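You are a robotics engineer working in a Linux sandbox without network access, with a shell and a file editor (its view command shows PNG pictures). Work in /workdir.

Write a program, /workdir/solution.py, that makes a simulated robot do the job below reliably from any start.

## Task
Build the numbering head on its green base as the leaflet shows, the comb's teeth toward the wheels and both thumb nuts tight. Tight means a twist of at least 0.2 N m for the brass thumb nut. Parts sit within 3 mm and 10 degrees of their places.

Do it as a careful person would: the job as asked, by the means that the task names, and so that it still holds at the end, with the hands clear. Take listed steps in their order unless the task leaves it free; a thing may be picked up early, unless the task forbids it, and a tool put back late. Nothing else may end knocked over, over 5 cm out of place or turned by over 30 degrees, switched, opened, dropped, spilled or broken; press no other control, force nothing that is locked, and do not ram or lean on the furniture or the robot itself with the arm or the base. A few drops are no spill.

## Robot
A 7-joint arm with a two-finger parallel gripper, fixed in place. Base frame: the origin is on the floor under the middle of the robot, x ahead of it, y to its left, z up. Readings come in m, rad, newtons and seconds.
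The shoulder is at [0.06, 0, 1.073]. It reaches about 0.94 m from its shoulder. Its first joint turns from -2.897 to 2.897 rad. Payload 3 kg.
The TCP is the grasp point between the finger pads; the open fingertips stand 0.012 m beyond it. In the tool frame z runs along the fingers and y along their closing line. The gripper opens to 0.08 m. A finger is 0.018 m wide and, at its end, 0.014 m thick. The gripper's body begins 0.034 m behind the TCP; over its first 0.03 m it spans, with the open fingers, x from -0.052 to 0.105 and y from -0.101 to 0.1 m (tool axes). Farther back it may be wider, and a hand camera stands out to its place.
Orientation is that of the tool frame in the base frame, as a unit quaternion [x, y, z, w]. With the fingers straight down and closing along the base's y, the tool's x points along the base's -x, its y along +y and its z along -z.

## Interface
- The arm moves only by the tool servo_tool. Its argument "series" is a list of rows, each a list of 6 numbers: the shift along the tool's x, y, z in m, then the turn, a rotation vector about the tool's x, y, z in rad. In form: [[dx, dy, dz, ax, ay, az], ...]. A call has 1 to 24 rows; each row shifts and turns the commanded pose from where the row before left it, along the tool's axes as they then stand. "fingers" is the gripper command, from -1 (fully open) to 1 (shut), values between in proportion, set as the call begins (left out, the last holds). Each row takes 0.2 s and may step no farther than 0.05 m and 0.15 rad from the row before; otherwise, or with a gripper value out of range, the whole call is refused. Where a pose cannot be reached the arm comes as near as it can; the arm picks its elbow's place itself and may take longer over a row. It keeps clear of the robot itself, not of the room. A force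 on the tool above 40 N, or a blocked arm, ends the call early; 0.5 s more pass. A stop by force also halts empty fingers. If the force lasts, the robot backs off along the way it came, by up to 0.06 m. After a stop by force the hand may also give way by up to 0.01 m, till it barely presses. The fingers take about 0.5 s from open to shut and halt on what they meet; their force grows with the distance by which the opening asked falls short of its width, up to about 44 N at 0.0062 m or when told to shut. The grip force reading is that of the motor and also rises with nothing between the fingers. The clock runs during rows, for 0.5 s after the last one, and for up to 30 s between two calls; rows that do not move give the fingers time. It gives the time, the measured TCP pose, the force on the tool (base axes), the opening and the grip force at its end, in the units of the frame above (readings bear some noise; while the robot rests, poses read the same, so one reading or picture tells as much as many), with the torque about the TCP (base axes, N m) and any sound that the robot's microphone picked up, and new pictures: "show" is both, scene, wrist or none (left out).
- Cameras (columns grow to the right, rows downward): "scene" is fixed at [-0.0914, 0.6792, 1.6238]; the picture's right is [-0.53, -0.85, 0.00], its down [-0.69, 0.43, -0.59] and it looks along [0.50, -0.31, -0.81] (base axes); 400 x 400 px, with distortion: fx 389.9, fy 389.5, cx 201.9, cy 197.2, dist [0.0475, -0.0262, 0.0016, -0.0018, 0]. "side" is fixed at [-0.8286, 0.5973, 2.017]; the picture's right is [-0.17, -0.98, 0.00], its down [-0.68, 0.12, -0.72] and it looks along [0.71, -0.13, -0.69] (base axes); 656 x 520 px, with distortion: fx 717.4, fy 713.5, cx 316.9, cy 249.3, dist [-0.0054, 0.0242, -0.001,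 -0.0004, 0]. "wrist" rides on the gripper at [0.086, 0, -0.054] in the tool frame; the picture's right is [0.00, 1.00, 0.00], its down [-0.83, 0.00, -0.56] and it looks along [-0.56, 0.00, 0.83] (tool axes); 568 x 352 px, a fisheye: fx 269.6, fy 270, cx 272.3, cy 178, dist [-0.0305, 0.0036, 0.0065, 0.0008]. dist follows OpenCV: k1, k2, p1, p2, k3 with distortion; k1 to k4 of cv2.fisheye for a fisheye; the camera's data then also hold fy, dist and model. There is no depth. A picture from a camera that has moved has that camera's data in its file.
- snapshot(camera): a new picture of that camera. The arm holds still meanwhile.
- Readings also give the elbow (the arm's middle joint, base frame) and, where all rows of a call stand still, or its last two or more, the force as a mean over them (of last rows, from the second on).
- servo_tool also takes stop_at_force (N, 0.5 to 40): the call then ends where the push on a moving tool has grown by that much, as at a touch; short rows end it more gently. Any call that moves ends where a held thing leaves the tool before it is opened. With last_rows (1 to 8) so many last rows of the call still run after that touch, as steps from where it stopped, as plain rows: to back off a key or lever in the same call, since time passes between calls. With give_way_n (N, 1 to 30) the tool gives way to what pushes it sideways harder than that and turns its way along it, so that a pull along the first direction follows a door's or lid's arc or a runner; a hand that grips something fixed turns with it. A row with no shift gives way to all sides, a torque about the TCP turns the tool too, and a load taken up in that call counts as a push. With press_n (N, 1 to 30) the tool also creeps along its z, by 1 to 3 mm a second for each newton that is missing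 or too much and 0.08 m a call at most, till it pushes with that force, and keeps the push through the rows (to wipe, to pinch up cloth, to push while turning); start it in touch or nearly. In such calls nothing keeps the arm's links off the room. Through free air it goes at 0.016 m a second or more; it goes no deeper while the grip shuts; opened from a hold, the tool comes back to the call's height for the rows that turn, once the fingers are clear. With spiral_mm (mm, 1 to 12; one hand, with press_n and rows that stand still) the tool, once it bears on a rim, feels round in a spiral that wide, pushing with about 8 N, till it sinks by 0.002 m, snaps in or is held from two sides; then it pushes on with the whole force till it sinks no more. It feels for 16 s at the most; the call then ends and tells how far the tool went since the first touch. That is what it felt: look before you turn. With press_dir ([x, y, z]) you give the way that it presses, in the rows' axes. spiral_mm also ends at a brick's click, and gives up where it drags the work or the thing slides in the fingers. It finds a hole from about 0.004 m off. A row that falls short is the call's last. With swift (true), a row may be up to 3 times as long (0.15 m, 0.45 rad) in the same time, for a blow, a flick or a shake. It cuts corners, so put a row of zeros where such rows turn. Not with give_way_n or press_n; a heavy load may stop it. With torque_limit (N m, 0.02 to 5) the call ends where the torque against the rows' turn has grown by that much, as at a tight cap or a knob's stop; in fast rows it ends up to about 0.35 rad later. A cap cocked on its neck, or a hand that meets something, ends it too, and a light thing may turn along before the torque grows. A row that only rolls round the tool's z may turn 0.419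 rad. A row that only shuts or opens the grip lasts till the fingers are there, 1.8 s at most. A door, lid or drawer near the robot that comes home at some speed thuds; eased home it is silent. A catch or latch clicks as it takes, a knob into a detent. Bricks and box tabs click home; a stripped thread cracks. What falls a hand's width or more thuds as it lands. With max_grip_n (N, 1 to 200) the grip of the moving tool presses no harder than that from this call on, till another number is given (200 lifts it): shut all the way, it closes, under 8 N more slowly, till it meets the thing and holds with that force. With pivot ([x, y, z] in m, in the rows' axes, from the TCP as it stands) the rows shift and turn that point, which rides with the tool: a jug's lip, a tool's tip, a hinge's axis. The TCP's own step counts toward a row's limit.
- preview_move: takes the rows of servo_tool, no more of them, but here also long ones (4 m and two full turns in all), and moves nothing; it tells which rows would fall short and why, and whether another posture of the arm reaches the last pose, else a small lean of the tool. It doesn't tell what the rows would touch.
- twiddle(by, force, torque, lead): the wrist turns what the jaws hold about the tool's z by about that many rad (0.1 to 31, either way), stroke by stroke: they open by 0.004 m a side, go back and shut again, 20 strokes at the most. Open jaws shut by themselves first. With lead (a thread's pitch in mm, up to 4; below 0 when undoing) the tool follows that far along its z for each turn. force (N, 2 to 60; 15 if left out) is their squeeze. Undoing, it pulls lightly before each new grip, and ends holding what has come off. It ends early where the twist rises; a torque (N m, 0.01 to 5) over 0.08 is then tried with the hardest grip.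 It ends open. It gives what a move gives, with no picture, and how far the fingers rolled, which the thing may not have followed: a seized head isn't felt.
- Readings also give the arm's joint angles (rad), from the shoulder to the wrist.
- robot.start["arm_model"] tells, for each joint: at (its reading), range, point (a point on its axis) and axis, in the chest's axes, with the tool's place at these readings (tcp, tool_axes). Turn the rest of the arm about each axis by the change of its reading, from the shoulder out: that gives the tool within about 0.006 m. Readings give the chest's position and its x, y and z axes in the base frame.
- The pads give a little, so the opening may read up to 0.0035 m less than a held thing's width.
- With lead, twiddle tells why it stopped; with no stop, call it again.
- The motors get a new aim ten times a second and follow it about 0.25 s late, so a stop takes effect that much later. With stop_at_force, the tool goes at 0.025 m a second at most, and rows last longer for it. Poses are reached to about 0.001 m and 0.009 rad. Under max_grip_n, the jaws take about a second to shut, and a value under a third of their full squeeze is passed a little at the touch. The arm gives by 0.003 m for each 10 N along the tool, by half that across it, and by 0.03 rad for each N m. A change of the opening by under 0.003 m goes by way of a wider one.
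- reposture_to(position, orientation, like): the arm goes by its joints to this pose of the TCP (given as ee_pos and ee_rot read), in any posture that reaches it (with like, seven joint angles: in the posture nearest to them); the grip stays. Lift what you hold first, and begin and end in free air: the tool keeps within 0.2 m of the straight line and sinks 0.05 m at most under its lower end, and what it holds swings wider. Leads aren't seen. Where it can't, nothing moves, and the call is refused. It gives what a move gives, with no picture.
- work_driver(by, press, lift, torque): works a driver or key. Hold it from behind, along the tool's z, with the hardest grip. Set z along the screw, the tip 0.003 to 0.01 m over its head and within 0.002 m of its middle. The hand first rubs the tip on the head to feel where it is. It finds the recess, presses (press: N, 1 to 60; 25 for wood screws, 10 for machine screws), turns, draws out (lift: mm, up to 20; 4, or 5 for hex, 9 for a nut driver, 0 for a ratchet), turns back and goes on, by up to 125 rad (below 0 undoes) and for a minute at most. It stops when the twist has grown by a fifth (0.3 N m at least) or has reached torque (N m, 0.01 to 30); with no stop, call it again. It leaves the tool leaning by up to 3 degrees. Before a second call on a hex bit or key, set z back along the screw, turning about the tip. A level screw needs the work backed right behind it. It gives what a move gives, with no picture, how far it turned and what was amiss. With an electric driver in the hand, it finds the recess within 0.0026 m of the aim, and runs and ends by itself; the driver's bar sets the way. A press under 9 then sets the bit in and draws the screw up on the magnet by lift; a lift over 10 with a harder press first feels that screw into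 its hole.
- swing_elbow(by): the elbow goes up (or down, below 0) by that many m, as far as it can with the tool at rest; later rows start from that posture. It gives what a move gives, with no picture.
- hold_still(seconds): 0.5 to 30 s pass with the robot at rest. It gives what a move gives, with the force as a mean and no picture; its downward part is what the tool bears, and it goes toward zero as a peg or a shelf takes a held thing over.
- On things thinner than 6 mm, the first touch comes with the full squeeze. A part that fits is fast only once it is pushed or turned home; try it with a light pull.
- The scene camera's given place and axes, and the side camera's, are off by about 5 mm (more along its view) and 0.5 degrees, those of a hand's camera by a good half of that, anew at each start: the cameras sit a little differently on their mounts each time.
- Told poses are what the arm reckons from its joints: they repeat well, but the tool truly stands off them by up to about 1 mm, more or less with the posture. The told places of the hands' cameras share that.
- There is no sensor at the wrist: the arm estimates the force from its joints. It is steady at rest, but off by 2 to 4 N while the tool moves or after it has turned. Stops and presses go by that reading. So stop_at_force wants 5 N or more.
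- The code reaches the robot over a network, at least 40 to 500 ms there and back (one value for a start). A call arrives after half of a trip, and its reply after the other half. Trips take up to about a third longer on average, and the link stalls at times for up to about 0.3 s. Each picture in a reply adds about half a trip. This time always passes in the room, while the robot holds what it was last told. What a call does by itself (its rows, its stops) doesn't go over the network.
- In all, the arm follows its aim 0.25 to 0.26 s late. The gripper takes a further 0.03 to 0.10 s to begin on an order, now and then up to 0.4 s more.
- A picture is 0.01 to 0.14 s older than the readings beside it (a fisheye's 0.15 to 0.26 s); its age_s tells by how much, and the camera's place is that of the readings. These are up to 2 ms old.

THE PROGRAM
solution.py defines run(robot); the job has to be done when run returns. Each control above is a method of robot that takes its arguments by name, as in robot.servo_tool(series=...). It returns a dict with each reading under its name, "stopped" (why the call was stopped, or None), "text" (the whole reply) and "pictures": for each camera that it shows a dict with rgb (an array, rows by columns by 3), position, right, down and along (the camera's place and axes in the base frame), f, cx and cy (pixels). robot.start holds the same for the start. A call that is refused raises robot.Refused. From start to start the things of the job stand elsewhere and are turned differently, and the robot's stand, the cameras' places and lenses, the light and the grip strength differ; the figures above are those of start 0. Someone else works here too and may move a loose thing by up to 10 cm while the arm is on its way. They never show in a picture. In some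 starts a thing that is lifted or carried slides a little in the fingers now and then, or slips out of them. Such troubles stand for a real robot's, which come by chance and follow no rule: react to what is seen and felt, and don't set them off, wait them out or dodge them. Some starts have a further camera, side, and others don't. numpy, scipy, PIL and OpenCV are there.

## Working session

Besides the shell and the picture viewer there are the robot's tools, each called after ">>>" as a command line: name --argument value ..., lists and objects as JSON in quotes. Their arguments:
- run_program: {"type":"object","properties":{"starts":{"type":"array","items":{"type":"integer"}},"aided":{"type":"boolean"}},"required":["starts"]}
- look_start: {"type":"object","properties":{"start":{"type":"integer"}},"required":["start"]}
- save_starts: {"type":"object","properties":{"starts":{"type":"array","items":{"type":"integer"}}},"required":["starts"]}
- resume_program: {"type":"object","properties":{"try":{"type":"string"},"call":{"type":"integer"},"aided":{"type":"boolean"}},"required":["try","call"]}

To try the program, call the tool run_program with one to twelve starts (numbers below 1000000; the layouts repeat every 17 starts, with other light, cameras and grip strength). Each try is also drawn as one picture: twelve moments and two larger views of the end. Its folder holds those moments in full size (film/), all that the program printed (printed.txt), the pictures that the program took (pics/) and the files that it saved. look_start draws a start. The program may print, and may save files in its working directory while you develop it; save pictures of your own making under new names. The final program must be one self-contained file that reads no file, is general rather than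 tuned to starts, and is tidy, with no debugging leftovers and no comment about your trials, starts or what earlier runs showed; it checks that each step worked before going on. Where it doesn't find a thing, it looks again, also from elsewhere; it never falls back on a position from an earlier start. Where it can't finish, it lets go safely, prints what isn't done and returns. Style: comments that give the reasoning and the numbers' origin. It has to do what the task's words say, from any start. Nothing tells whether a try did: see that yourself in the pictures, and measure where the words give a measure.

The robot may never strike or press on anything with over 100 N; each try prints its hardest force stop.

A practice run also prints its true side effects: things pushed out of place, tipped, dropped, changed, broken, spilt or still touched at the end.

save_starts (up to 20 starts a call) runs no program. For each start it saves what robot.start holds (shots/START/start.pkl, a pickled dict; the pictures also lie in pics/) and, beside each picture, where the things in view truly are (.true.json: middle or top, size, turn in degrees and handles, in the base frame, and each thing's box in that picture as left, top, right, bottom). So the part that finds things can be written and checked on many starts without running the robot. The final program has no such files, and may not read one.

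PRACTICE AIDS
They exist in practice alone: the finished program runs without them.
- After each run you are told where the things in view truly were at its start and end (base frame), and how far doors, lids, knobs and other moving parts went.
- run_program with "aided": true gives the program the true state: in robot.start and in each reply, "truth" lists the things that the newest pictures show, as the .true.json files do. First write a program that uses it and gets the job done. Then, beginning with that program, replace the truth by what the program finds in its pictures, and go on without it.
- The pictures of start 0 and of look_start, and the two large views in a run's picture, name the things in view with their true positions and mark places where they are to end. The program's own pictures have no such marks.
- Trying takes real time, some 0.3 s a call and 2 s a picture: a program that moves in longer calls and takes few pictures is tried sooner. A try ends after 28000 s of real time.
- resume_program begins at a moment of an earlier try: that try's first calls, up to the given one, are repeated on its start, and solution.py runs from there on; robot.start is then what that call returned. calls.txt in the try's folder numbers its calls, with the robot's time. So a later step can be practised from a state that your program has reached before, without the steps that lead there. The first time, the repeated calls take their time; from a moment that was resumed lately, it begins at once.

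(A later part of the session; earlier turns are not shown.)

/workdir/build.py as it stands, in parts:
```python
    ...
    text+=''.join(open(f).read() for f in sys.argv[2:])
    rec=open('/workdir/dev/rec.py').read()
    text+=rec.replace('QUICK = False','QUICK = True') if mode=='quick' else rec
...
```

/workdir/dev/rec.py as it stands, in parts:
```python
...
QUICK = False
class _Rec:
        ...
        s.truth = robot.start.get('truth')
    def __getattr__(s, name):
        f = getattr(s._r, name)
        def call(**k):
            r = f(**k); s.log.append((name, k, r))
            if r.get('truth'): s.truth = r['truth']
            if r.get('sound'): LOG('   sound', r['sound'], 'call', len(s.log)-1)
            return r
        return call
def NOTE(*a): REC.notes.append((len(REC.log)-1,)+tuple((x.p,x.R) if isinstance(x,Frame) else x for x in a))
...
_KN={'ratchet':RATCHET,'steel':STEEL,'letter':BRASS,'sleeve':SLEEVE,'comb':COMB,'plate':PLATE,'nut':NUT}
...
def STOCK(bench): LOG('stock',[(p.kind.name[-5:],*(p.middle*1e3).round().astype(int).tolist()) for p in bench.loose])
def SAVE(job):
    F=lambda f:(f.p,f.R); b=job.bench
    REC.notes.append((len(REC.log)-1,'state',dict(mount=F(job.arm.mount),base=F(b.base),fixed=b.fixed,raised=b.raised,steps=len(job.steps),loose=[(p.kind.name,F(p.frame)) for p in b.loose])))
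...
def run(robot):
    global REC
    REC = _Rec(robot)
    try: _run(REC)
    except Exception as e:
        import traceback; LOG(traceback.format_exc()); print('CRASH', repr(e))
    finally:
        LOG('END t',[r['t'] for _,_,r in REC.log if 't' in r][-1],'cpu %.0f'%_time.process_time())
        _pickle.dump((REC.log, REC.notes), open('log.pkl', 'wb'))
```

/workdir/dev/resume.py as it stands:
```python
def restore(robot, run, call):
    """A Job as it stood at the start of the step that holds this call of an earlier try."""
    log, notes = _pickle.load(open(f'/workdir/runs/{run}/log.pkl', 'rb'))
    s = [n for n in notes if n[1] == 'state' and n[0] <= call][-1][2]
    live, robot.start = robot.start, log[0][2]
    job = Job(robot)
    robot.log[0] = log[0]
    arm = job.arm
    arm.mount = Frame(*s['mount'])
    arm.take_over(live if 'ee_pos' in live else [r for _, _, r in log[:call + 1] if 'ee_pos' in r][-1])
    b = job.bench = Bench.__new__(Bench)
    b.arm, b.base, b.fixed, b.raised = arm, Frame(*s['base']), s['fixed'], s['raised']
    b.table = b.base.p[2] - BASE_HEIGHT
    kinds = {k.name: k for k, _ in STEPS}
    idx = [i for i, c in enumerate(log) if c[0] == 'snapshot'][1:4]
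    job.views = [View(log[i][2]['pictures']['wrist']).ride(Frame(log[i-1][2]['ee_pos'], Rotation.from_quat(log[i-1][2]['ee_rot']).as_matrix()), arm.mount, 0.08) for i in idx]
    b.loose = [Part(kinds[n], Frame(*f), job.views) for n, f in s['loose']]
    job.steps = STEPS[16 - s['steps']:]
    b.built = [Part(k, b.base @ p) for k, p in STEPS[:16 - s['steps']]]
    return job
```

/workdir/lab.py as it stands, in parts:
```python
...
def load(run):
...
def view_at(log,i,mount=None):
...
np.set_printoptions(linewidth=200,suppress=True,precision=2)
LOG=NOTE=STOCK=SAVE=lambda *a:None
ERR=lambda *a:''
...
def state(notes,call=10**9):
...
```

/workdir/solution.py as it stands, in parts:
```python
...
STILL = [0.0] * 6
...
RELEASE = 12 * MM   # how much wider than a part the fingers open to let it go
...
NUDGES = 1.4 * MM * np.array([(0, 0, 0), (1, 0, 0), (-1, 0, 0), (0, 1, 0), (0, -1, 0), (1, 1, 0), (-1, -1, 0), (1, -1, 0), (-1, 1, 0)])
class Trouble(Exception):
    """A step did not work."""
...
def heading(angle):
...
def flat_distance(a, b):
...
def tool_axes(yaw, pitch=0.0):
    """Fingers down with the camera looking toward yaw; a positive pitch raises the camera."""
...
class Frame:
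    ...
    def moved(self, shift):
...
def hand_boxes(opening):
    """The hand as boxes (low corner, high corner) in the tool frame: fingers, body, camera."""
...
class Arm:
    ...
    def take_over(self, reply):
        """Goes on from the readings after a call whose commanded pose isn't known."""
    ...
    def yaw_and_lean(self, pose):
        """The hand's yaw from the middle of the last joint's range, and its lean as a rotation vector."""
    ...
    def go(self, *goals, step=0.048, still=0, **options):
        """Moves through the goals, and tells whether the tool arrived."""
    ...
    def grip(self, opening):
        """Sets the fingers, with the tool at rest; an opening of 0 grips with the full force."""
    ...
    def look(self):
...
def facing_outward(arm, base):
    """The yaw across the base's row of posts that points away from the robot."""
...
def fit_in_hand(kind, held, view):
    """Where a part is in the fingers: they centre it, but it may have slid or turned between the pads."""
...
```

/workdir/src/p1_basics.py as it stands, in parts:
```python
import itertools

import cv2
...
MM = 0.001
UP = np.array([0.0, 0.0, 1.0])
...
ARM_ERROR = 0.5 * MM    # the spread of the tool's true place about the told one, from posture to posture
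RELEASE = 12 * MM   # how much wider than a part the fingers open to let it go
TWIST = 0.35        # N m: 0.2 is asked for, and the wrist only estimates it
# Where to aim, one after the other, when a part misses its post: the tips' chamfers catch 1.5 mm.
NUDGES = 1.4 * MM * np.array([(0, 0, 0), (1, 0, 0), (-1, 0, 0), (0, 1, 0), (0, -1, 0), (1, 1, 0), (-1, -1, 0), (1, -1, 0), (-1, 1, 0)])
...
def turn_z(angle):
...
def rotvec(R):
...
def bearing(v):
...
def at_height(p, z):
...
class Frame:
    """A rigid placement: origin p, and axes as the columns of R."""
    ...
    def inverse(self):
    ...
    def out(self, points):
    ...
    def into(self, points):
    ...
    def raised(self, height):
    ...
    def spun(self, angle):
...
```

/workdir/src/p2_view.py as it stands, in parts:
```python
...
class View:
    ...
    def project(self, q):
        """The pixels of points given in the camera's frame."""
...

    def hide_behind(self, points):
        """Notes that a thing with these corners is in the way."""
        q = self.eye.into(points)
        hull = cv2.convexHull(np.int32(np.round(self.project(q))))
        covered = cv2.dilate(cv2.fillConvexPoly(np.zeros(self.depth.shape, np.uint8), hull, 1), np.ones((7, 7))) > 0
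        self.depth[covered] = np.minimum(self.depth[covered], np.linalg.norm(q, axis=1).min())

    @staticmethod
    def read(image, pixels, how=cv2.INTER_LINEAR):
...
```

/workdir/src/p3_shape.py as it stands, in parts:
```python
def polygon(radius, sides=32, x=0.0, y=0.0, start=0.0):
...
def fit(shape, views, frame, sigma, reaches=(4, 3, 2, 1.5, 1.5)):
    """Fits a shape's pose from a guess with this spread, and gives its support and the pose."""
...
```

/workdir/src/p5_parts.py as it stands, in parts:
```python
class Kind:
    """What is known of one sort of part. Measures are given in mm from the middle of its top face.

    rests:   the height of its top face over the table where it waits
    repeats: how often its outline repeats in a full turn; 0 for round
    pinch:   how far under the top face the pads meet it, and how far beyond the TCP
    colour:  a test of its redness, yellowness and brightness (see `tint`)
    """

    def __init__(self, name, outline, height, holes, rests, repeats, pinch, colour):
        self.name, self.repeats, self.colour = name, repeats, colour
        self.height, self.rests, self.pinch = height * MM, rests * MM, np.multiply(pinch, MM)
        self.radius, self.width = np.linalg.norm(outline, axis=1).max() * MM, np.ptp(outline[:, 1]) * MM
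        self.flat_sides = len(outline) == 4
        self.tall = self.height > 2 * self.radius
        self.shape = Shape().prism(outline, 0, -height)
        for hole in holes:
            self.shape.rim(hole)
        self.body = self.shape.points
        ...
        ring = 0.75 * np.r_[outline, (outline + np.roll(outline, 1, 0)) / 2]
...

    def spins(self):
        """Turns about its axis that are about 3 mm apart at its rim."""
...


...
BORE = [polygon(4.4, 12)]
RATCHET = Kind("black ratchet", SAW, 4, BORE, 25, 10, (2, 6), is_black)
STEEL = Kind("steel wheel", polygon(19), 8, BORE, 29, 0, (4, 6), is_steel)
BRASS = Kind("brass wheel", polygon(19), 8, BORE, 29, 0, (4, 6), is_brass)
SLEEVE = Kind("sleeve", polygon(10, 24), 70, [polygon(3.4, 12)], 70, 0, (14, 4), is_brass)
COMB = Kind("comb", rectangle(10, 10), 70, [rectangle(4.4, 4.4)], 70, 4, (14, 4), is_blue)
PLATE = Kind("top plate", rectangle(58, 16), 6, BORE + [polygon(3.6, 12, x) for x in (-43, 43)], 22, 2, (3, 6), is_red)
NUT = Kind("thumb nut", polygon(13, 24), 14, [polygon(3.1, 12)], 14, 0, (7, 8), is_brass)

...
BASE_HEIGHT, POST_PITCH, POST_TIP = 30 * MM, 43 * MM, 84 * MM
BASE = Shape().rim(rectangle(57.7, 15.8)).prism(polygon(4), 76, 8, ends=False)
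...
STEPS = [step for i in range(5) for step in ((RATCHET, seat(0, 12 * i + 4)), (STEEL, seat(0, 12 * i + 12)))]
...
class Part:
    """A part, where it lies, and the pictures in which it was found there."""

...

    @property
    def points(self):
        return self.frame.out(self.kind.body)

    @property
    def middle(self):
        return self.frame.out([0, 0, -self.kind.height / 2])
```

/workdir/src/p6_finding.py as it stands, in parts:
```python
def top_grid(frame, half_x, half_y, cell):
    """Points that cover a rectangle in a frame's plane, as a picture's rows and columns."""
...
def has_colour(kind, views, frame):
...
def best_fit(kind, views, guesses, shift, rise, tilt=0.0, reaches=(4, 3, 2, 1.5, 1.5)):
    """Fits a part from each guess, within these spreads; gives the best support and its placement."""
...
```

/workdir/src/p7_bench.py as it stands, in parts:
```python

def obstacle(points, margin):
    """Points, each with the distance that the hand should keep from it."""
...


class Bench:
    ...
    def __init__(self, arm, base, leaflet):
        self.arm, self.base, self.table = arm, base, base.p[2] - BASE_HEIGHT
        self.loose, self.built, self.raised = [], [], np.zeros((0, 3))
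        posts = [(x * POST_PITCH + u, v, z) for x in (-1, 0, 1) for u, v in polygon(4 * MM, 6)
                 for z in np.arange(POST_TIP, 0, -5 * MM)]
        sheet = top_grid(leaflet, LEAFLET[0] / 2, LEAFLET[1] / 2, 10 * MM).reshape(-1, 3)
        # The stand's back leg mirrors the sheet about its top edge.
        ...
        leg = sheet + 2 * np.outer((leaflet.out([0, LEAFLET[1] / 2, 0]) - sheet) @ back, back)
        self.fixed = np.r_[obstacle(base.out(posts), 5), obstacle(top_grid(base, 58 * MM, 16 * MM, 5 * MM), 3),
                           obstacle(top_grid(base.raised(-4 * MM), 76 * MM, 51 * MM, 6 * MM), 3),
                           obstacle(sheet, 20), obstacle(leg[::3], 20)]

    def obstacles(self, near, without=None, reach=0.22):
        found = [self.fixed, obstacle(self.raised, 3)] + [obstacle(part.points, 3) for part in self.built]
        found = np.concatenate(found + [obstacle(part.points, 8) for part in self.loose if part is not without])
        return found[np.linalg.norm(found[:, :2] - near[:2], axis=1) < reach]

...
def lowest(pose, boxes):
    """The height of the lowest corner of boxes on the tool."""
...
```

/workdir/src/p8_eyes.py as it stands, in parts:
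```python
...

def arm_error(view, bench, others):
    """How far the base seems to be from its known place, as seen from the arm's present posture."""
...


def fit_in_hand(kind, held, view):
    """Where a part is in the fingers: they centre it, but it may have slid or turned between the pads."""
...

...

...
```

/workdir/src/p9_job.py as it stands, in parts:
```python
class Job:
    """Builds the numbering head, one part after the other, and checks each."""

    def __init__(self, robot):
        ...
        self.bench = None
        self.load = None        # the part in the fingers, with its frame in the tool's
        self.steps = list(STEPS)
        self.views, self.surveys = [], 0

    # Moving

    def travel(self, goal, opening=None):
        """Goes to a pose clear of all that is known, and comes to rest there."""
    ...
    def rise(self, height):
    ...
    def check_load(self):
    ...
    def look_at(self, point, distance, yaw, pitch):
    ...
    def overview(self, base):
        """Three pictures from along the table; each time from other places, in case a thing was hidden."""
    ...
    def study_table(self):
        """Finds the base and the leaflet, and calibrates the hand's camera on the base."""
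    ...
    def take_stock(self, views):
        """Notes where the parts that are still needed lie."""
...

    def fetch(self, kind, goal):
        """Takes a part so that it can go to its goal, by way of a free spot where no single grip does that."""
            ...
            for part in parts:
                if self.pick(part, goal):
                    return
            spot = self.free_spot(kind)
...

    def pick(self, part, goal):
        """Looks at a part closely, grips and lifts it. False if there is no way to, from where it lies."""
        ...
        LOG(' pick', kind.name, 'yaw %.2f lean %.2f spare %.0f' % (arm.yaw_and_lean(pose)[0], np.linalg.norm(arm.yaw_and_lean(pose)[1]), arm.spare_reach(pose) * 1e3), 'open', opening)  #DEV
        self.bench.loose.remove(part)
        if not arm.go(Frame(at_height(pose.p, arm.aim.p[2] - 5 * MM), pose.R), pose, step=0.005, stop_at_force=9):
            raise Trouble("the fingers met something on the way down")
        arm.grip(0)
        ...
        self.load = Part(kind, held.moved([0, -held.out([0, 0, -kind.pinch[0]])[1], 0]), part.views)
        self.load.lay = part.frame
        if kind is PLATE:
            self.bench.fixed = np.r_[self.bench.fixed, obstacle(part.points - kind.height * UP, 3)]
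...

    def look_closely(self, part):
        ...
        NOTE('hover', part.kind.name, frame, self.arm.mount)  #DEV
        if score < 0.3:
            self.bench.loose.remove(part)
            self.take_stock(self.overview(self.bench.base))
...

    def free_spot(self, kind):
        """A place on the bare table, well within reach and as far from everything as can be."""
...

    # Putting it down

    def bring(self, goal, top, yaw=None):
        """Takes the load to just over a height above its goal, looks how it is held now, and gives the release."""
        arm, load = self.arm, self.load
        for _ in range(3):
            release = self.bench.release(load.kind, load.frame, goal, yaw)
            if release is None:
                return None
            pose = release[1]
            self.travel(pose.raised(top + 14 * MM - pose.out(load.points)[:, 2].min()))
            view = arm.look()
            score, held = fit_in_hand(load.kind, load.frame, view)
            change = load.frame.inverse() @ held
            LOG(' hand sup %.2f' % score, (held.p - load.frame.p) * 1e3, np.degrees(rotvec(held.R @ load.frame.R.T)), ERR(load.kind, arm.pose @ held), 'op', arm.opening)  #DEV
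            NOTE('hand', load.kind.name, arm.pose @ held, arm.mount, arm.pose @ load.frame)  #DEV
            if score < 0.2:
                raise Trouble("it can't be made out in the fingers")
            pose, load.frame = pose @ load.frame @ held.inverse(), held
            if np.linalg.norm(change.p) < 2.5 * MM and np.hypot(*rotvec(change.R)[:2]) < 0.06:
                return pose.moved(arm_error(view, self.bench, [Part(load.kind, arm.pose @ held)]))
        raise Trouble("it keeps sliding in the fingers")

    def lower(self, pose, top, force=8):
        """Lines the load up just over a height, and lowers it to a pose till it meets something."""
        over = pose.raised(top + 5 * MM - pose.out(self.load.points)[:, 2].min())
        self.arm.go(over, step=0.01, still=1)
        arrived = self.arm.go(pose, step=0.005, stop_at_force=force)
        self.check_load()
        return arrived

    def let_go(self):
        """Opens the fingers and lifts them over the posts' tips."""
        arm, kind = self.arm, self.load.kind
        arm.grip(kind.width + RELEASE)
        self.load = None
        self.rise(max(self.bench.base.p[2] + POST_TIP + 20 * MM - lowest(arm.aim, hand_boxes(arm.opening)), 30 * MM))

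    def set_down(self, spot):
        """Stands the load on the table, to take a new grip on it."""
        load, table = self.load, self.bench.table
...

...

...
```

```bash
cd /workdir && python3 - <<'E'
import re
def sub(f,a,b,n=1):
    s=open(f).read(); assert s.count(a)>=1,(f,a); open(f,'w').write(s.replace(a,b) if n==0 else s.replace(a,b,n))
sub('src/p1_basics.py','import itertools\n','import copy\nimport itertools\n')
sub('src/p1_basics.py','TWIST = 0.35        # N m: 0.2 is asked for, and the wrist only estimates it\n','')
sub('src/p2_view.py','''    def hide_behind(self, points):
        """Notes that a thing with these corners is in the way."""
        q = self.eye.into(points)
        hull = cv2.convexHull(np.int32(np.round(self.project(q))))
        covered = cv2.dilate(cv2.fillConvexPoly(np.zeros(self.depth.shape, np.uint8), hull, 1), np.ones((7, 7))) > 0
        self.depth[covered] = np.minimum(self.depth[covered], np.linalg.norm(q, axis=1).min())
''','''    def behind(self, parts):
        """The same view, without what these parts hide."""
        view = copy.copy(self)
        for part in parts:
            q = self.eye.into(part.points)
            hull = cv2.convexHull(np.int32(np.round(self.project(q))))
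            covered = cv2.dilate(cv2.fillConvexPoly(np.zeros(self.depth.shape, np.uint8), hull, 1), np.ones((7, 7)))
            view.depth = np.where(covered, np.minimum(view.depth, np.linalg.norm(q, axis=1).min()), view.depth).astype(np.float32)
        return view
''')
sub('src/p7_bench.py','''        self.fixed = np.r_[obstacle(base.out(posts), 5), obstacle(top_grid(base, 58 * MM, 16 * MM, 5 * MM), 3),
                           obstacle(top_grid(base.raised(-4 * MM), 76 * MM, 51 * MM, 6 * MM), 3),
                           obstacle(sheet, 20), obstacle(leg[::3], 20)]

    def obstacles(self, near, without=None, reach=0.22):
        found = [self.fixed, obstacle(self.raised, 3)] + [obstacle(part.points, 3) for part in self.built]
        found = np.concatenate(found + [obstacle(part.points, 8) for part in self.loose if part is not without])
''','''        self.fixed = np.r_[obstacle(sheet, 20), obstacle(leg[::3], 20)]

    def move_base(self, base):
        base = Frame(at_height(base.p, self.base.p[2]), turn_z(bearing(base.R[:, 0])))
        for part in self.built:
            part.frame = base @ self.base.inverse() @ part.frame
        self.base = base

    def obstacles(self, near, without=None, reach=0.22):
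        found = [self.fixed, obstacle(self.raised, 3), obstacle(self.base.out(POSTS), 5), obstacle(self.base.out(BLOCK), 3)]
        found += [obstacle(part.points, 3) for part in self.built]
        found = np.concatenate(found + [obstacle(part.points, 8) for part in self.loose if part is not without])
''')
sub('src/p7_bench.py','''        posts = [(x * POST_PITCH + u, v, z) for x in (-1, 0, 1) for u, v in polygon(4 * MM, 6)
                 for z in np.arange(POST_TIP, 0, -5 * MM)]
''','')
sub('src/p7_bench.py','''def obstacle(points, margin):''','''# The base as the hand may meet it: its three posts, and the tops of its red plate and green block.
POSTS = np.array([(x * POST_PITCH + u, v, z) for x in (-1, 0, 1) for u, v in polygon(4 * MM, 6)
                  for z in np.arange(POST_TIP, 0, -5 * MM)])
BLOCK = np.r_[top_grid(Frame(), 58 * MM, 16 * MM, 5 * MM).reshape(-1, 3),
              top_grid(Frame(-4 * MM * UP), 76 * MM, 51 * MM, 6 * MM).reshape(-1, 3)]


def obstacle(points, margin):''')
s=open('src/p8_eyes.py').read()
a=s.index('def arm_error'); b=s.index('def fit_in_hand')
s=s[:a]+'''def follow_base(views, bench, others):
    """Corrects the base's place, and tells whether it was seen. It stands loose, and the arm errs by its posture."""
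    shape, known, hiding = BASE, bench.base, bench.built
    for i, part in enumerate(bench.built):
        if part.kind is PLATE:
            shape, known, hiding = PLATE.shape, part.frame, bench.built[i + 1:]
    views = [view.behind(hiding + others) for view in views]
    score, frame = fit(shape, views, known, [2 * MM, 2 * MM, ARM_ERROR, 0, 0, 0.02], (4, 3, 2, 1.5))
    if score < 0.6:
        far = fit(shape, views, known, [6 * MM, 6 * MM, ARM_ERROR, 0, 0, 0.06], (12, 8, 4, 3, 2, 1.5))
        score, frame = far if far[0] > score + 0.05 else (score, frame)
    LOG('  base sup %.2f' % score, known.into(frame.p) * 1e3, '%.1f' % np.degrees(rotvec(known.R.T @ frame.R)[2]))  #DEV
    if score > 0.4:
        bench.move_base(frame @ known.inverse() @ bench.base)
    return score > 0.4


'''+s[b:]
open('src/p8_eyes.py','w').write(s)
E
cat > e16.py <<'E'
exec(open('/workdir/lab.py').read())
kinds={k.name:k for k,_ in STEPS}
log,notes=load('011_start3'); B,M,s=state(notes,20)
seats=[n for n in notes if n[1]=='seat']
def sc(view,kind,goal):
    guesses = [goal.spun(spin) for spin in kind.spins()] if kind is RATCHET else [goal]
    score, frame = best_fit(kind, [view], guesses, 0.5 * MM, 1.5 * MM, reaches=(3, 2, 1.5, 1.5))
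    return '%.2f %s col %d'%(score,(frame.p-goal.p)*1e3,has_colour(kind,[view],frame))
for i,n in enumerate(seats):
    v=view_at(log,n[0],M)
    print(i,STEPS[i][0].name,sc(v,STEPS[i][0],B@STEPS[i][1]),'| absent next',STEPS[i+1][0].name,sc(v,STEPS[i+1][0],B@STEPS[i+1][1]))
E
python3 e16.py
```

```text
0 black ratchet 0.49 [-0.04 -0.06  0.63] col 1 | absent next steel wheel 0.14 [0.01 0.12 0.42] col 0
1 steel wheel 0.67 [ 0.11 -0.16  0.29] col 1 | absent next black ratchet 0.08 [-0.01  0.01  0.06] col 0
2 black ratchet 0.50 [ 0.4  -0.15  0.51] col 1 | absent next steel wheel 0.31 [ 0.12 -0.68 -2.31] col 1
3 steel wheel 0.72 [ 0.53 -0.24  0.5 ] col 1 | absent next black ratchet 0.07 [-0.02  0.05  0.21] col 0
4 black ratchet 0.54 [-0.23 -0.14  0.33] col 1 | absent next steel wheel 0.28 [ 0.27 -0.54 -1.96] col 1
5 steel wheel 0.72 [-0.11 -0.41  0.08] col 1 | absent next black ratchet 0.07 [0.   0.08 0.45] col 0
6 black ratchet 0.55 [-0.41 -0.09  0.23] col 1 | absent next steel wheel 0.16 [-0.1  -0.16 -0.8 ] col 1
7 steel wheel 0.69 [-0.21 -0.34  0.06] col 1 | absent next black ratchet 0.09 [-0.04  0.08  0.69] col 0
8 black ratchet 0.58 [ 0.26 -0.15  0.34] col 1 | absent next steel wheel 0.17 [-0.07  0.08  0.4 ] col 1
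9 steel wheel 0.66 [-0.12  0.    0.74] col 1 | absent next brass wheel 0.34 [-0.06  0.06  0.57] col 0
10 brass wheel 0.69 [-0.16 -0.41 -0.05] col 1 | absent next sleeve 0.09 [0.14 0.14 1.22] col 0
11 sleeve 0.67 [0.41 0.1  1.25] col 1 | absent next comb 0.14 [-0.22 -0.07  0.89] col 0
12 comb 0.56 [ 0.23 -0.11  1.05] col 1 | absent next top plate 0.12 [ 0.09  0.06 -0.01] col 0
13 top plate 0.70 [-0.15 -0.11  1.2 ] col 1 | absent next thumb nut 0.02 [-0.    0.01  0.02] col 0
```

```bash
cd /workdir && python3 - <<'E'
s=open('src/p9_job.py').read()
a=s.index('    # Putting it down')
s=s[:a]+'''    # Putting it down

    def bring(self, spot=None):
        """Takes the load to just over its post, or over a spot, looks how it is held now, and gives the release."""
        arm, bench, load = self.arm, self.bench, self.load
        top = bench.table + 10 * MM if spot else bench.tips
        for _ in range(4):
            goal = spot or self.goal
            release = bench.release(load.kind, load.frame, goal, 2.2 if load.kind is NUT and not spot else None)
            if release is None:
                return None
            pose = release[1]
            self.travel(pose.raised(top + 14 * MM - pose.out(load.points)[:, 2].min()))
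            view = arm.look()
            score, held = fit_in_hand(load.kind, load.frame, view)
            LOG(' hand sup %.2f' % score, (held.p - load.frame.p) * 1e3, np.degrees(rotvec(held.R @ load.frame.R.T)), ERR(load.kind, arm.pose @ held), 'op', arm.opening)  #DEV
            NOTE('hand', load.kind.name, arm.pose @ held, arm.mount, arm.pose @ load.frame)  #DEV
            if score < 0.2:
                raise Trouble("it can't be made out in the fingers")
            if not spot and not follow_base([view], bench, [Part(load.kind, arm.pose @ held)]):
                self.take_stock(self.overview(bench.base))
                continue
            better = (spot or self.goal) @ goal.inverse() @ pose @ load.frame @ held.inverse()
            change, load.frame = pose.inverse() @ better, held
            if np.linalg.norm(change.p) < 3 * MM and np.hypot(*rotvec(change.R)[:2]) < 0.06:
                return better
        raise Trouble("it doesn't stay lined up")

    def lower(self, pose, top, force=8):
        """Lines the load up just over a height, and lowers it to a pose till it meets something."""
        over = pose.raised(top + 5 * MM - pose.out(self.load.points)[:, 2].min())
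        self.arm.go(over, step=0.01, still=1)
        arrived = self.arm.go(pose, step=0.005, stop_at_force=force)
        self.check_load()
        return arrived

    def let_go(self, kind):
        """Opens the fingers and lifts them over the posts' tips."""
        arm = self.arm
        arm.grip(kind.width + RELEASE)
        self.load = None
        self.rise(max(self.bench.tips + 20 * MM - lowest(arm.aim, hand_boxes(arm.opening)), 25 * MM))

    def set_down(self, spot):
        """Stands the load on the table, to take a new grip on it."""
        load, table = self.load, self.bench.table
        pose = self.bring(spot)
        if pose is None:
            raise Trouble("it can't be set down as it is held")
        self.lower(pose.raised(-MM), table, force=6)
        frame = self.arm.pose @ load.frame
        self.let_go(load.kind)
        self.bench.loose.append(Part(load.kind, Frame(at_height(frame.p, spot.p[2]), turn_z(bearing(frame.R[:, 0])))))

    def depth(self):
        """How far the load reaches below the posts' tips."""
        return self.bench.tips - self.arm.pose.out(self.load.points)[:, 2].min()

    def thread(self, kind):
        """Slips the load over its post, as far as the hand can follow it."""
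        for nudge in NUDGES:
            pose = self.bring()
            if pose is None:
                self.set_down(self.free_spot(kind))
                raise Trouble("it needs a new grip")
            pose = pose.moved(nudge)
            arrived = self.lower(pose, self.bench.tips, force=6 if kind is NUT else 8)
            LOG(' thread', arrived, 'depth %.1f' % (self.depth() * 1e3), 'drop %.0f' % (((pose @ self.load.frame).p - self.goal.p)[2] * 1e3), 'F', self.arm.now["wrist_force"], 'yaw %.2f' % self.arm.yaw_and_lean(pose)[0])  #DEV
            if kind is NUT:
                entered = self.start_nut(pose)
            elif kind.tall:
                entered = arrived or self.feel_in(pose)
            else:
                entered = arrived or self.depth() > 9 * MM
            if entered:
                return
            self.rise(max(self.depth(), 0) + 12 * MM)
        raise Trouble("it doesn't go over its post")

    def feel_in(self, pose):
        """Feels over the shoulder 14 mm down a side post, on which the sleeve and the comb have hardly any play."""
        arm = self.arm
        down = (arm.pose.R.T @ -UP).tolist()
        arm.take_over(self.robot.servo_tool(series=[STILL] * 2, press_n=8, spiral_mm=3, press_dir=down))
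        self.check_load()
        LOG('  spiral depth %.1f' % (self.depth() * 1e3), arm.now["stopped"], arm.now["wrist_force"], arm.now["t"])  #DEV
        if self.depth() < 24 * MM:
            return False
        arm.go(Frame(at_height(arm.aim.p, pose.p[2] + MM), arm.aim.R), step=0.005, stop_at_force=8)
        return True

    # The thumb nuts

    def start_nut(self, pose):
        """Gives a nut that rests on its stud two thirds of a turn; a light pull tells if the thread has caught."""
        arm = self.arm
        axis, start = Frame(at_height((pose @ self.load.frame).p, 0)), Frame(at_height(pose.p, arm.pose.p[2]), pose.R)
        arm.go(*[axis.spun(-angle) @ axis.inverse() @ start for angle in np.arange(0.14, 4.3, 0.14)], press_n=5)
        arm.take_over(arm.now)
        self.check_load()
        low = arm.pose
        caught = not arm.go(low.raised(5 * MM), step=0.002, stop_at_force=6)
        LOG('  turned, sank %.1f' % ((start.p[2] - low.p[2]) * 1e3), 'caught', caught, 'rose %.1f' % ((arm.pose.p[2] - low.p[2]) * 1e3), arm.now["wrist_force"])  #DEV
        self.check_load()
        if caught:
            arm.go(low)
        return caught

    def reach_round_nut(self, frame):
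        """Lowers the open fingers round a nut on its stud. Held off its middle, it would drag the base along."""
        arm = self.arm
        R = tool_axes(bearing(-arm.aim.R[:, 0]))
        self.travel(Frame(at_height(frame.p, max(arm.aim.p[2], frame.p[2] + 20 * MM)), R))
        if not arm.go(Frame(frame.p + MM * UP, R), step=0.005, stop_at_force=9):
            raise Trouble("the fingers met something on the way down")

    def nut_holds(self):
        """Twists a nut with the full grip, and tells whether it stood still.

        The fingers slip round it only at about 0.3 N m. Then its twelve corners push them
        apart by 1.7 mm, once in 0.52 rad; while it turns along, their opening doesn't change."""
        arm, openings = self.arm, []
        arm.grip(0)
        for _ in range(6):
            arm.go(arm.aim.spun(0.11), still=1)
            openings.append(arm.opening)
            LOG('   twist', arm.now["torque"][2], arm.opening, arm.now["grip_force"], np.hypot(*arm.now["wrist_force"][:2]).round(1), NUTYAW())  #DEV
        arm.grip(NUT.width + RELEASE)
        arm.go(arm.aim.spun(-0.66))
        return np.ptp(openings) > 0.7 * MM

    def tighten(self, frame):
        """Runs a started nut down its thread, of 1 mm pitch, till it sits on the plate and takes the twist."""
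        arm, tight = self.arm, False
        for _ in range(8):
            self.reach_round_nut(frame)
            if frame.p[2] - self.goal.p[2] < 2.5 * MM:
                tight = self.nut_holds() and self.nut_holds()
                if tight:  #DEV
                    for tq in (0.22, 0.8):  #DEV
                        arm.take_over(self.robot.twiddle(by=2, force=15, torque=tq, lead=1.0))  #DEV
                        LOG(' check', tq, arm.now["stopped"], arm.now.get("fingers rolled"), arm.now.get("strokes"), NUTYAW())  #DEV
            if not tight:
                arm.take_over(self.robot.twiddle(by=31, force=15, torque=0.15, lead=1.0))
                LOG(' twiddle', arm.now["stopped"], arm.now.get("fingers rolled"), arm.now.get("strokes"), NUTYAW(), 't', arm.now["t"])  #DEV
            self.let_go(NUT)
            frame = self.find_on_post(NUT)
            if frame is None:
                raise Trouble("it came off its stud")
            if tight and frame.p[2] - self.goal.p[2] < 3 * MM:
                return
            tight = False
            if QUICK: return  #DEV
        raise Trouble("it doesn't come tight")

    # The whole job

    def find_on_post(self, kind):
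        """Looks for a part on its post, from its seat up; None if two more looks from other sides don't show it."""
        bench = self.bench
        for turned in (None, 0.0, 0.9):
            if turned is None:
                view = self.arm.look()
            else:
                view = self.look_at(self.goal.p, 0.2, facing_outward(self.arm, bench.base) + turned, 0.1)
            follow_base([view], bench, [Part(kind, self.goal)])
            seated = [self.goal.spun(spin) for spin in kind.spins()] if kind is RATCHET else [self.goal]
            heights = np.arange(0, bench.tips + kind.height - self.goal.p[2], 3 * MM)
            for rises in (heights[:4 if kind is NUT else 1], heights):
                guesses = [frame.raised(rise) for frame in seated for rise in rises]
                score, frame = best_fit(kind, [view], guesses, 0.5 * MM, 1.5 * MM, reaches=(3, 2, 1.5, 1.5))
                LOG(' seat sup %.2f' % score, (frame.p - self.goal.p) * 1e3, has_colour(kind, [view], frame), ERR(kind, frame), 't', self.arm.now["t"])  #DEV
                NOTE('seat', kind.name, frame, self.arm.mount)  #DEV
                if score > kind.least and has_colour(kind, [view], frame):
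                    return frame
        return None

    def install(self, kind):
        on_post = None
        for _ in range(6):
            try:
                if on_post is None:
                    if not self.load:
                        self.fetch(kind)
                    self.thread(kind)
                    self.let_go(kind)
                    on_post = self.find_on_post(kind)
                if on_post is None:
                    raise Trouble("it isn't on its post")
                if kind is NUT:
                    return self.tighten(on_post)
                if on_post.p[2] - self.goal.p[2] < 2.5 * MM:
                    return
                self.bench.loose.append(Part(kind, on_post))
                on_post = None
                self.pick(self.bench.loose[-1], self.goal)
            except Trouble as trouble:
                print(f"{kind.name}: {trouble}")
                LOG('TROUBLE', kind.name, trouble, 'call', len(REC.log) - 1, self.arm.now.get('sound'))  #DEV
                if not self.load:
                    self.arm.grip(max(self.arm.opening, kind.width + RELEASE))
                self.rise(30 * MM)
                if not self.load:
                    at_base = flat_distance(self.arm.pose.p, self.goal.p) < 0.06
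                    on_post = self.find_on_post(kind) if at_base else None
                    if on_post is None:
                        SEARCH(self, kind)  #DEV
        raise Trouble(f"gave up on the {kind.name}")

    def build(self):
        self.study_table()
        while self.steps:
            kind = self.steps[0][0]
            LOG('STEP', 17 - len(self.steps), kind.name, 'call', len(REC.log) - 1)  #DEV
            SAVE(self)  #DEV
            self.install(kind)
            self.bench.built.append(Part(kind, self.goal))
            self.steps.pop(0)


def run(robot):
    job = Job(robot)
    try:
        job.build()
        print("The numbering head is built and both thumb nuts are tight.")
    except Trouble as trouble:
        print(f"Stopped: {trouble}. Not fitted: {', '.join(kind.name for kind, _ in job.steps)}.")
    job.rise(0.08)
'''
s=s.replace('''    # Moving
''','''    @property
    def goal(self):
        """Where the part of the present step belongs."""
        return self.bench.base @ self.steps[0][1]

    # Moving
''')
s=s.replace('def fetch(self, kind, goal):','def fetch(self, kind):').replace('''                if self.pick(part, goal):
                    return''','''                if self.pick(part, self.goal):
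                    return''').replace("        self.load.lay = part.frame\n","")
s=s.replace('''            self.bench.loose.remove(part)
            self.take_stock(self.overview(self.bench.base))
            raise Trouble("it is no longer where it was")''','''            self.bench.loose.remove(part)
            raise Trouble("it is no longer where it was")''')
s=s.replace("if score < 0.3:\n            self.bench.loose","if score < part.kind.least:\n            self.bench.loose")
s=s.replace('''            self.load = None
            raise Trouble("it slipped out of the fingers")''','''            self.load = None
            raise Trouble("it slipped out of the fingers")''')
open('src/p9_job.py','w').write(s)
def sub(f,a,b):
    s=open(f).read(); assert s.count(a)>=1,(f,a); open(f,'w').write(s.replace(a,b))
sub('src/p7_bench.py','''self.arm, self.base, self.table = arm, base, base.p[2] - BASE_HEIGHT
''','''self.arm, self.base = arm, base
        self.table, self.tips = base.p[2] - BASE_HEIGHT, base.p[2] + POST_TIP
''')
f='src/p5_parts.py'
sub(f,'''    colour:  a test''','''    least:   the least share of its edges that a near picture has to bear out
    colour:  a test''')
sub(f,'''pinch, colour):
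        self.name, self.repeats, self.colour = name, repeats, colour''','''pinch, least, colour):
        self.name, self.repeats, self.least, self.colour = name, repeats, least, colour''')
sub(f,'(2, 6), is_black','(2, 6), 0.27, is_black'); sub(f,'(4, 6), is_steel','(4, 6), 0.43, is_steel'); sub(f,'(4, 6), is_brass','(4, 6), 0.43, is_brass')
sub(f,'(14, 4), is_brass','(14, 4), 0.42, is_brass'); sub(f,'(14, 4), is_blue','(14, 4), 0.38, is_blue'); sub(f,'(3, 6), is_red','(3, 6), 0.43, is_red'); sub(f,'(7, 8), is_brass','(7, 8), 0.33, is_brass')
s=open('dev/rec.py').read()
s=s.replace('''            if r.get('truth'): s.truth = r['truth']
''','''            if r.get('truth'): s.truth = r['truth']
            if 'ee_pos' in r: s.tcp = np.array(r['ee_pos'])
            if name == 'snapshot': s.watch()
''').replace('''    def __getattr__(s, name):''','''        s.known = []; s.tcp = np.zeros(3); s.base = None; s.watch()
    def watch(s):
        for t in s.truth or []:
            c = np.array(t['centre'])
            if np.linalg.norm(c - s.tcp) < 0.045 or (s.base is not None and flat_distance(c, s.base) < 0.05 and t['tilt'] < 5): continue
            if not any(k['name'] == t['name'] and np.linalg.norm(c - k['centre']) < 0.003 for k in s.known):
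                s.known.append(t)
                if len(s.log) > 18: LOG('   NEW', t['name'], c * 1e3, 'yaw', t['yaw'], 'tilt', t['tilt'], 'call', len(s.log) - 1)
    def __getattr__(s, name):''')
s=s.replace('''def SAVE(job):
''','''def NUTYAW():
    T=[t for t in REC.truth or [] if 'nut' in t['name'] and flat_distance(t['centre'],REC.tcp)<0.02]
    return [(t['centre'][2],t['yaw']) for t in T]
def SEARCH(job,kind):
    """Stand-in for the search: takes pictures for later study, and uses the truth."""
    b=job.bench; seen=[]; here=at_height(job.arm.pose.p,b.table); out=facing_outward(job.arm,b.base)
    NOTE('search',kind.name,job.arm.mount,b.base)
    for y in (-0.22,0.03,0.28):
        job.look_at(Frame(at_height(b.base.p,b.table),turn_z(out)).out([0,y,0]),0.36,out,0.35); seen+=REC.truth or []
    T=[]
    for t in seen:
        if all(flat_distance(t['centre'],u['centre'])>0.004 for u in T) and not (flat_distance(t['centre'],b.base.p)<0.048 and t['tilt']<5 and t['centre'][2]>b.base.p[2]): T.append(t)
    old=b.loose; b.loose=[]
    for t in T:
        k=[k for n,k in _KN.items() if n in t['name']][0]; y=np.radians(t['yaw'])
        f=Frame(np.array(t['centre'])+UP*k.height/2-0.006*heading(y)*(k is COMB),turn_z(y))
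        same=[p for p in old if p.kind is k and np.linalg.norm(p.frame.p-f.p)<0.004]
        if same: b.loose.append(same[0]); continue
        LOG('  stray',t)
        views=[job.look_at(np.array(t['centre']),0.22,bearing(f.p-job.arm.shoulder)+d,0.1) for d in (-1,0,1)]
        NOTE('stray',k.name,t)
        if t['tilt']>10: raise SystemExit
        b.loose.append(Part(k,best_fit(k,views,[f.spun(a) for a in k.spins()] if k is RATCHET else [f],MM,MM)[1],views))
def SAVE(job):
    REC.base=job.bench.base.p
''').replace("except Exception as e:","except (Exception, SystemExit) as e:")
open('dev/rec.py','w').write(s)
sub('dev/resume.py','b.table = b.base.p[2] - BASE_HEIGHT','b.table, b.tips = b.base.p[2] - BASE_HEIGHT, b.base.p[2] + POST_TIP')
sub('lab.py',"LOG=NOTE=STOCK=SAVE=","LOG=NOTE=STOCK=SAVE=NUTYAW=")
E
python3 build.py dev && python3 -m pyflakes solution.py 2>&1 | head
```

```text
1403 lines
python3.13: No module named pyflakes
```

>>> run_program --starts '[102,103,104,106]' --aided true

```text
start 102: the program ran to its end; ended at 370 s after 232 calls; force stops 0; side effects: none; picture: runs/015_start102/film.png
truly, at the start (base frame, m): black ratchet middle [0.469, 0.184, 0.763], turned -34.0 degrees; steel number wheel middle [0.116, 0.5, 0.765], turned -22.0 degrees; black ratchet middle [0.522, 0.147, 0.763], turned -21.0 degrees; steel number wheel middle [0.181, 0.475, 0.765], turned 50.0 degrees; black ratchet middle [0.575, 0.111, 0.763], turned -8.0 degrees; steel number wheel middle [0.246, 0.449, 0.765], turned 122.0 degrees; black ratchet middle [0.505, 0.236, 0.763], turned 5.0 degrees; steel number wheel middle [0.141, 0.566, 0.765], turned -166.0 degrees; black ratchet middle [0.558, 0.2, 0.763], turned 18.0 degrees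; steel number wheel middle [0.271, 0.514, 0.765], turned -94.0 degrees; brass letter wheel middle [0.206, 0.54, 0.765], turned -22.0 degrees; blue pawl comb middle [0.425, 0.75, 0.775], turned 95.0 degrees; brass sleeve middle [0.361, 0.338, 0.775], turned 53.0 degrees; red top plate middle [0.619, 0.316, 0.759], turned -53.0 degrees; brass thumb nut middle [0.478, 0.072, 0.747], turned -31.0 degrees; brass thumb nut middle [0.698, 0.245, 0.747], turned -7.0 degrees
truly, at the end (base frame, m): black ratchet middle [0.437, 0.394, 0.772], turned -56.0 degrees; steel number wheel middle [0.437, 0.394, 0.802], turned -35.0 degrees; black ratchet middle [0.437, 0.394, 0.784], turned 50.0 degrees; steel number wheel middle [0.437, 0.395, 0.79], turned 20.0 degrees; black ratchet middle [0.437, 0.395, 0.808], turned 49.0 degrees; steel number wheel middle [0.437, 0.394, 0.778], turned 92.0 degrees; black ratchet middle [0.437, 0.394, 0.796], turned -21.0 degrees; steel number wheel middle [0.437, 0.395, 0.826], turned 89.0 degrees; black ratchet middle [0.437, 0.394, 0.82], turned 85.0 degrees; steel number wheel middle [0.437, 0.394, 0.814], turned -124.0 degrees; brass letter wheel middle [0.437, 0.395, 0.834], turned -21.0 degrees; blue pawl comb middle [0.411, 0.42, 0.805], turned -45.0 degrees; brass sleeve middle [0.468, 0.363, 0.805], turned -22.0 degrees; red top plate middle [0.619, 0.316, 0.759], turned -53.0 degrees; brass thumb nut middle [0.478, 0.072, 0.747], turned -31.0 degrees; brass thumb nut middle [0.698, 0.245, 0.747], turned -7.0 degrees
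top plate: no grip on it is within reach and clear of other things
top plate: no grip on it is within reach and clear of other things
top plate: no grip on it is within reach and clear of other things
top plate: no grip on it is within reach and clear of other things
top plate: no grip on it is within reach and clear of other things
top plate: no grip on it is within reach and clear of other things
Stopped: gave up on the top plate. Not fitted: top plate, thumb nut, thumb nut.

start 103: the program ran to its end; ended at 880 s after 348 calls; force stops 0; side effects: none; picture: runs/015_start103/film.png
truly, at the start (base frame, m): black ratchet middle [0.356, 0.367, 0.763], turned -55.0 degrees; steel number wheel middle [0.07, 0.82, 0.765], turned -76.0 degrees; black ratchet middle [0.393, 0.315, 0.763], turned -42.0 degrees; steel number wheel middle [0.088, 0.752, 0.765], turned -4.0 degrees; black ratchet middle [0.43, 0.262, 0.763], turned -29.0 degrees; steel number wheel middle [0.105, 0.684, 0.765], turned 68.0 degrees; black ratchet middle [0.409, 0.404, 0.763], turned -16.0 degrees; steel number wheel middle [0.138, 0.837, 0.765], turned 140.0 degrees; black ratchet middle [0.446, 0.352, 0.763], turned -3.0 degrees; steel number wheel middle [0.173, 0.701, 0.765], turned -148.0 degrees; brass letter wheel middle [0.155, 0.769, 0.765], turned -76.0 degrees; blue pawl comb middle [0.423, 0.623, 0.775], turned 56.0 degrees; brass sleeve middle [0.231, 0.51, 0.775], turned -111.0 degrees; red top plate middle [0.528, 0.437, 0.759], turned -42.0 degrees; brass thumb nut middle [0.631, 0.477, 0.747], turned -35.0 degrees; brass thumb nut middle [0.486, 0.596, 0.747], turned 133.0 degrees
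truly, at the end (base frame, m): black ratchet middle [0.33, 0.57, 0.796], turned -18.0 degrees; steel number wheel middle [0.33, 0.57, 0.814], turned -61.0 degrees; black ratchet middle [0.331, 0.57, 0.784], turned -29.0 degrees; steel number wheel middle [0.33, 0.57, 0.802], turned 1.0 degrees; black ratchet middle [0.33, 0.57, 0.772], turned 17.0 degrees; steel number wheel middle [0.33, 0.57, 0.778], turned 68.0 degrees; black ratchet middle [0.33, 0.57, 0.82], turned 19.0 degrees; steel number wheel middle [0.33, 0.571, 0.826], turned -40.0 degrees; black ratchet middle [0.33, 0.57, 0.808], turned 10.0 degrees; steel number wheel middle [0.33, 0.57, 0.79], turned -149.0 degrees; brass letter wheel middle [0.331, 0.57, 0.833], turned -91.0 degrees; blue pawl comb middle [0.304, 0.597, 0.805], turned -46.0 degrees; brass sleeve middle [0.36, 0.54, 0.805], turned -82.0 degrees; red top plate middle [0.33, 0.57, 0.843], turned 135.0 degrees; brass thumb nut middle [0.3, 0.601, 0.853], turned 137.0 degrees; brass thumb nut middle [0.36, 0.539, 0.853], turned -113.0 degrees
steel wheel: it slipped out of the fingers
The numbering head is built and both thumb nuts are tight.

start 104: the program ran to its end; ended at 321 s after 163 calls; force stops 0; side effects: none; picture: runs/015_start104/film.png
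truly, at the start (base frame, m): black ratchet middle [0.53, 0.225, 0.763], turned -24.0 degrees; steel number wheel middle [0.257, 0.595, 0.765], turned -47.0 degrees; black ratchet middle [0.589, 0.198, 0.763], turned -11.0 degrees; steel number wheel middle [0.305, 0.544, 0.765], turned 25.0 degrees; black ratchet middle [0.647, 0.172, 0.763], turned 2.0 degrees; steel number wheel middle [0.353, 0.493, 0.765], turned 97.0 degrees; black ratchet middle [0.557, 0.283, 0.763], turned 15.0 degrees; steel number wheel middle [0.308, 0.643, 0.765], turned 169.0 degrees; black ratchet middle [0.615, 0.256, 0.763], turned 28.0 degrees; steel number wheel middle [0.404, 0.541, 0.765], turned -119.0 degrees; brass letter wheel middle [0.356, 0.592, 0.765], turned -47.0 degrees; blue pawl comb middle [0.159, 0.6, 0.775], turned -13.0 degrees; brass sleeve middle [0.474, 0.602, 0.775], turned 5.0 degrees; red top plate middle [0.692, 0.376, 0.759], turned -32.0 degrees; brass thumb nut middle [0.775, 0.402, 0.747], turned 156.0 degrees; brass thumb nut middle [0.695, 0.101, 0.747], turned 21.0 degrees
truly, at the end (base frame, m): black ratchet middle [0.507, 0.465, 0.772], turned -57.0 degrees; steel number wheel middle [0.508, 0.465, 0.802], turned -19.0 degrees; black ratchet middle [0.508, 0.465, 0.784], turned 49.0 degrees; steel number wheel middle [0.508, 0.465, 0.79], turned 26.0 degrees; black ratchet middle [0.508, 0.465, 0.82], turned -21.0 degrees; steel number wheel middle [0.508, 0.465, 0.778], turned 97.0 degrees; black ratchet middle [0.507, 0.465, 0.796], turned -20.0 degrees; steel number wheel middle [0.508, 0.465, 0.826], turned 169.0 degrees; black ratchet middle [0.507, 0.465, 0.808], turned 85.0 degrees; steel number wheel middle [0.508, 0.465, 0.814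], turned -44.0 degrees; brass letter wheel middle [0.423, 0.536, 0.762], turned -47.0 degrees; blue pawl comb middle [0.159, 0.6, 0.775], turned -13.0 degrees; brass sleeve middle [0.474, 0.602, 0.775], turned 5.0 degrees; red top plate middle [0.692, 0.376, 0.759], turned -32.0 degrees; brass thumb nut middle [0.775, 0.402, 0.747], turned 156.0 degrees; brass thumb nut middle [0.695, 0.101, 0.747], turned 21.0 degrees
brass wheel: it slipped out of the fingers
CRASH SystemExit()

start 106: the program ran to its end; ended at 941 s after 357 calls; force stops 0; side effects: none; picture: runs/015_start106/film.png
truly, at the start (base frame, m): black ratchet middle [0.53, 0.256, 0.763], turned -24.0 degrees; steel number wheel middle [0.278, 0.747, 0.765], turned -73.0 degrees; black ratchet middle [0.589, 0.23, 0.763], turned -11.0 degrees; steel number wheel middle [0.299, 0.681, 0.765], turned -1.0 degrees; black ratchet middle [0.647, 0.205, 0.763], turned 2.0 degrees; steel number wheel middle [0.32, 0.614, 0.765], turned 71.0 degrees; black ratchet middle [0.556, 0.315, 0.763], turned 15.0 degrees; steel number wheel middle [0.345, 0.768, 0.765], turned 143.0 degrees; black ratchet middle [0.614, 0.289, 0.763], turned 28.0 degrees; steel number wheel middle [0.387, 0.635, 0.765], turned -145.0 degrees; brass letter wheel middle [0.366, 0.701, 0.765], turned -73.0 degrees; blue pawl comb middle [0.529, 0.607, 0.775], turned -51.0 degrees; brass sleeve middle [0.159, 0.612, 0.775], turned 44.0 degrees; red top plate middle [0.662, 0.423, 0.759], turned -47.0 degrees; brass thumb nut middle [0.707, 0.465, 0.747], turned 163.0 degrees; brass thumb nut middle [0.793, 0.431, 0.747], turned 75.0 degrees
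truly, at the end (base frame, m): black ratchet middle [0.472, 0.499, 0.772], turned 48.0 degrees; steel number wheel middle [0.472, 0.498, 0.814], turned -56.0 degrees; black ratchet middle [0.471, 0.499, 0.784], turned 49.0 degrees; steel number wheel middle [0.472, 0.499, 0.802], turned -1.0 degrees; black ratchet middle [0.472, 0.499, 0.808], turned 55.0 degrees; steel number wheel middle [0.472, 0.499, 0.778], turned 85.0 degrees; black ratchet middle [0.472, 0.499, 0.796], turned 54.0 degrees; steel number wheel middle [0.471, 0.498, 0.826], turned 161.0 degrees; black ratchet middle [0.472, 0.499, 0.82], turned 84.0 degrees; steel number wheel middle [0.472, 0.499, 0.79], turned -131.0 degrees; brass letter wheel middle [0.472, 0.499, 0.833], turned -58.0 degrees; blue pawl comb middle [0.446, 0.526, 0.805], turned -46.0 degrees; brass sleeve middle [0.502, 0.468, 0.805], turned 74.0 degrees; red top plate middle [0.472, 0.499, 0.843], turned 134.0 degrees; brass thumb nut middle [0.501, 0.468, 0.853], turned -42.0 degrees; brass thumb nut middle [0.441, 0.53, 0.853], turned 28.0 degrees
thumb nut: it slipped out of the fingers
The numbering head is built and both thumb nuts are tight.
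```

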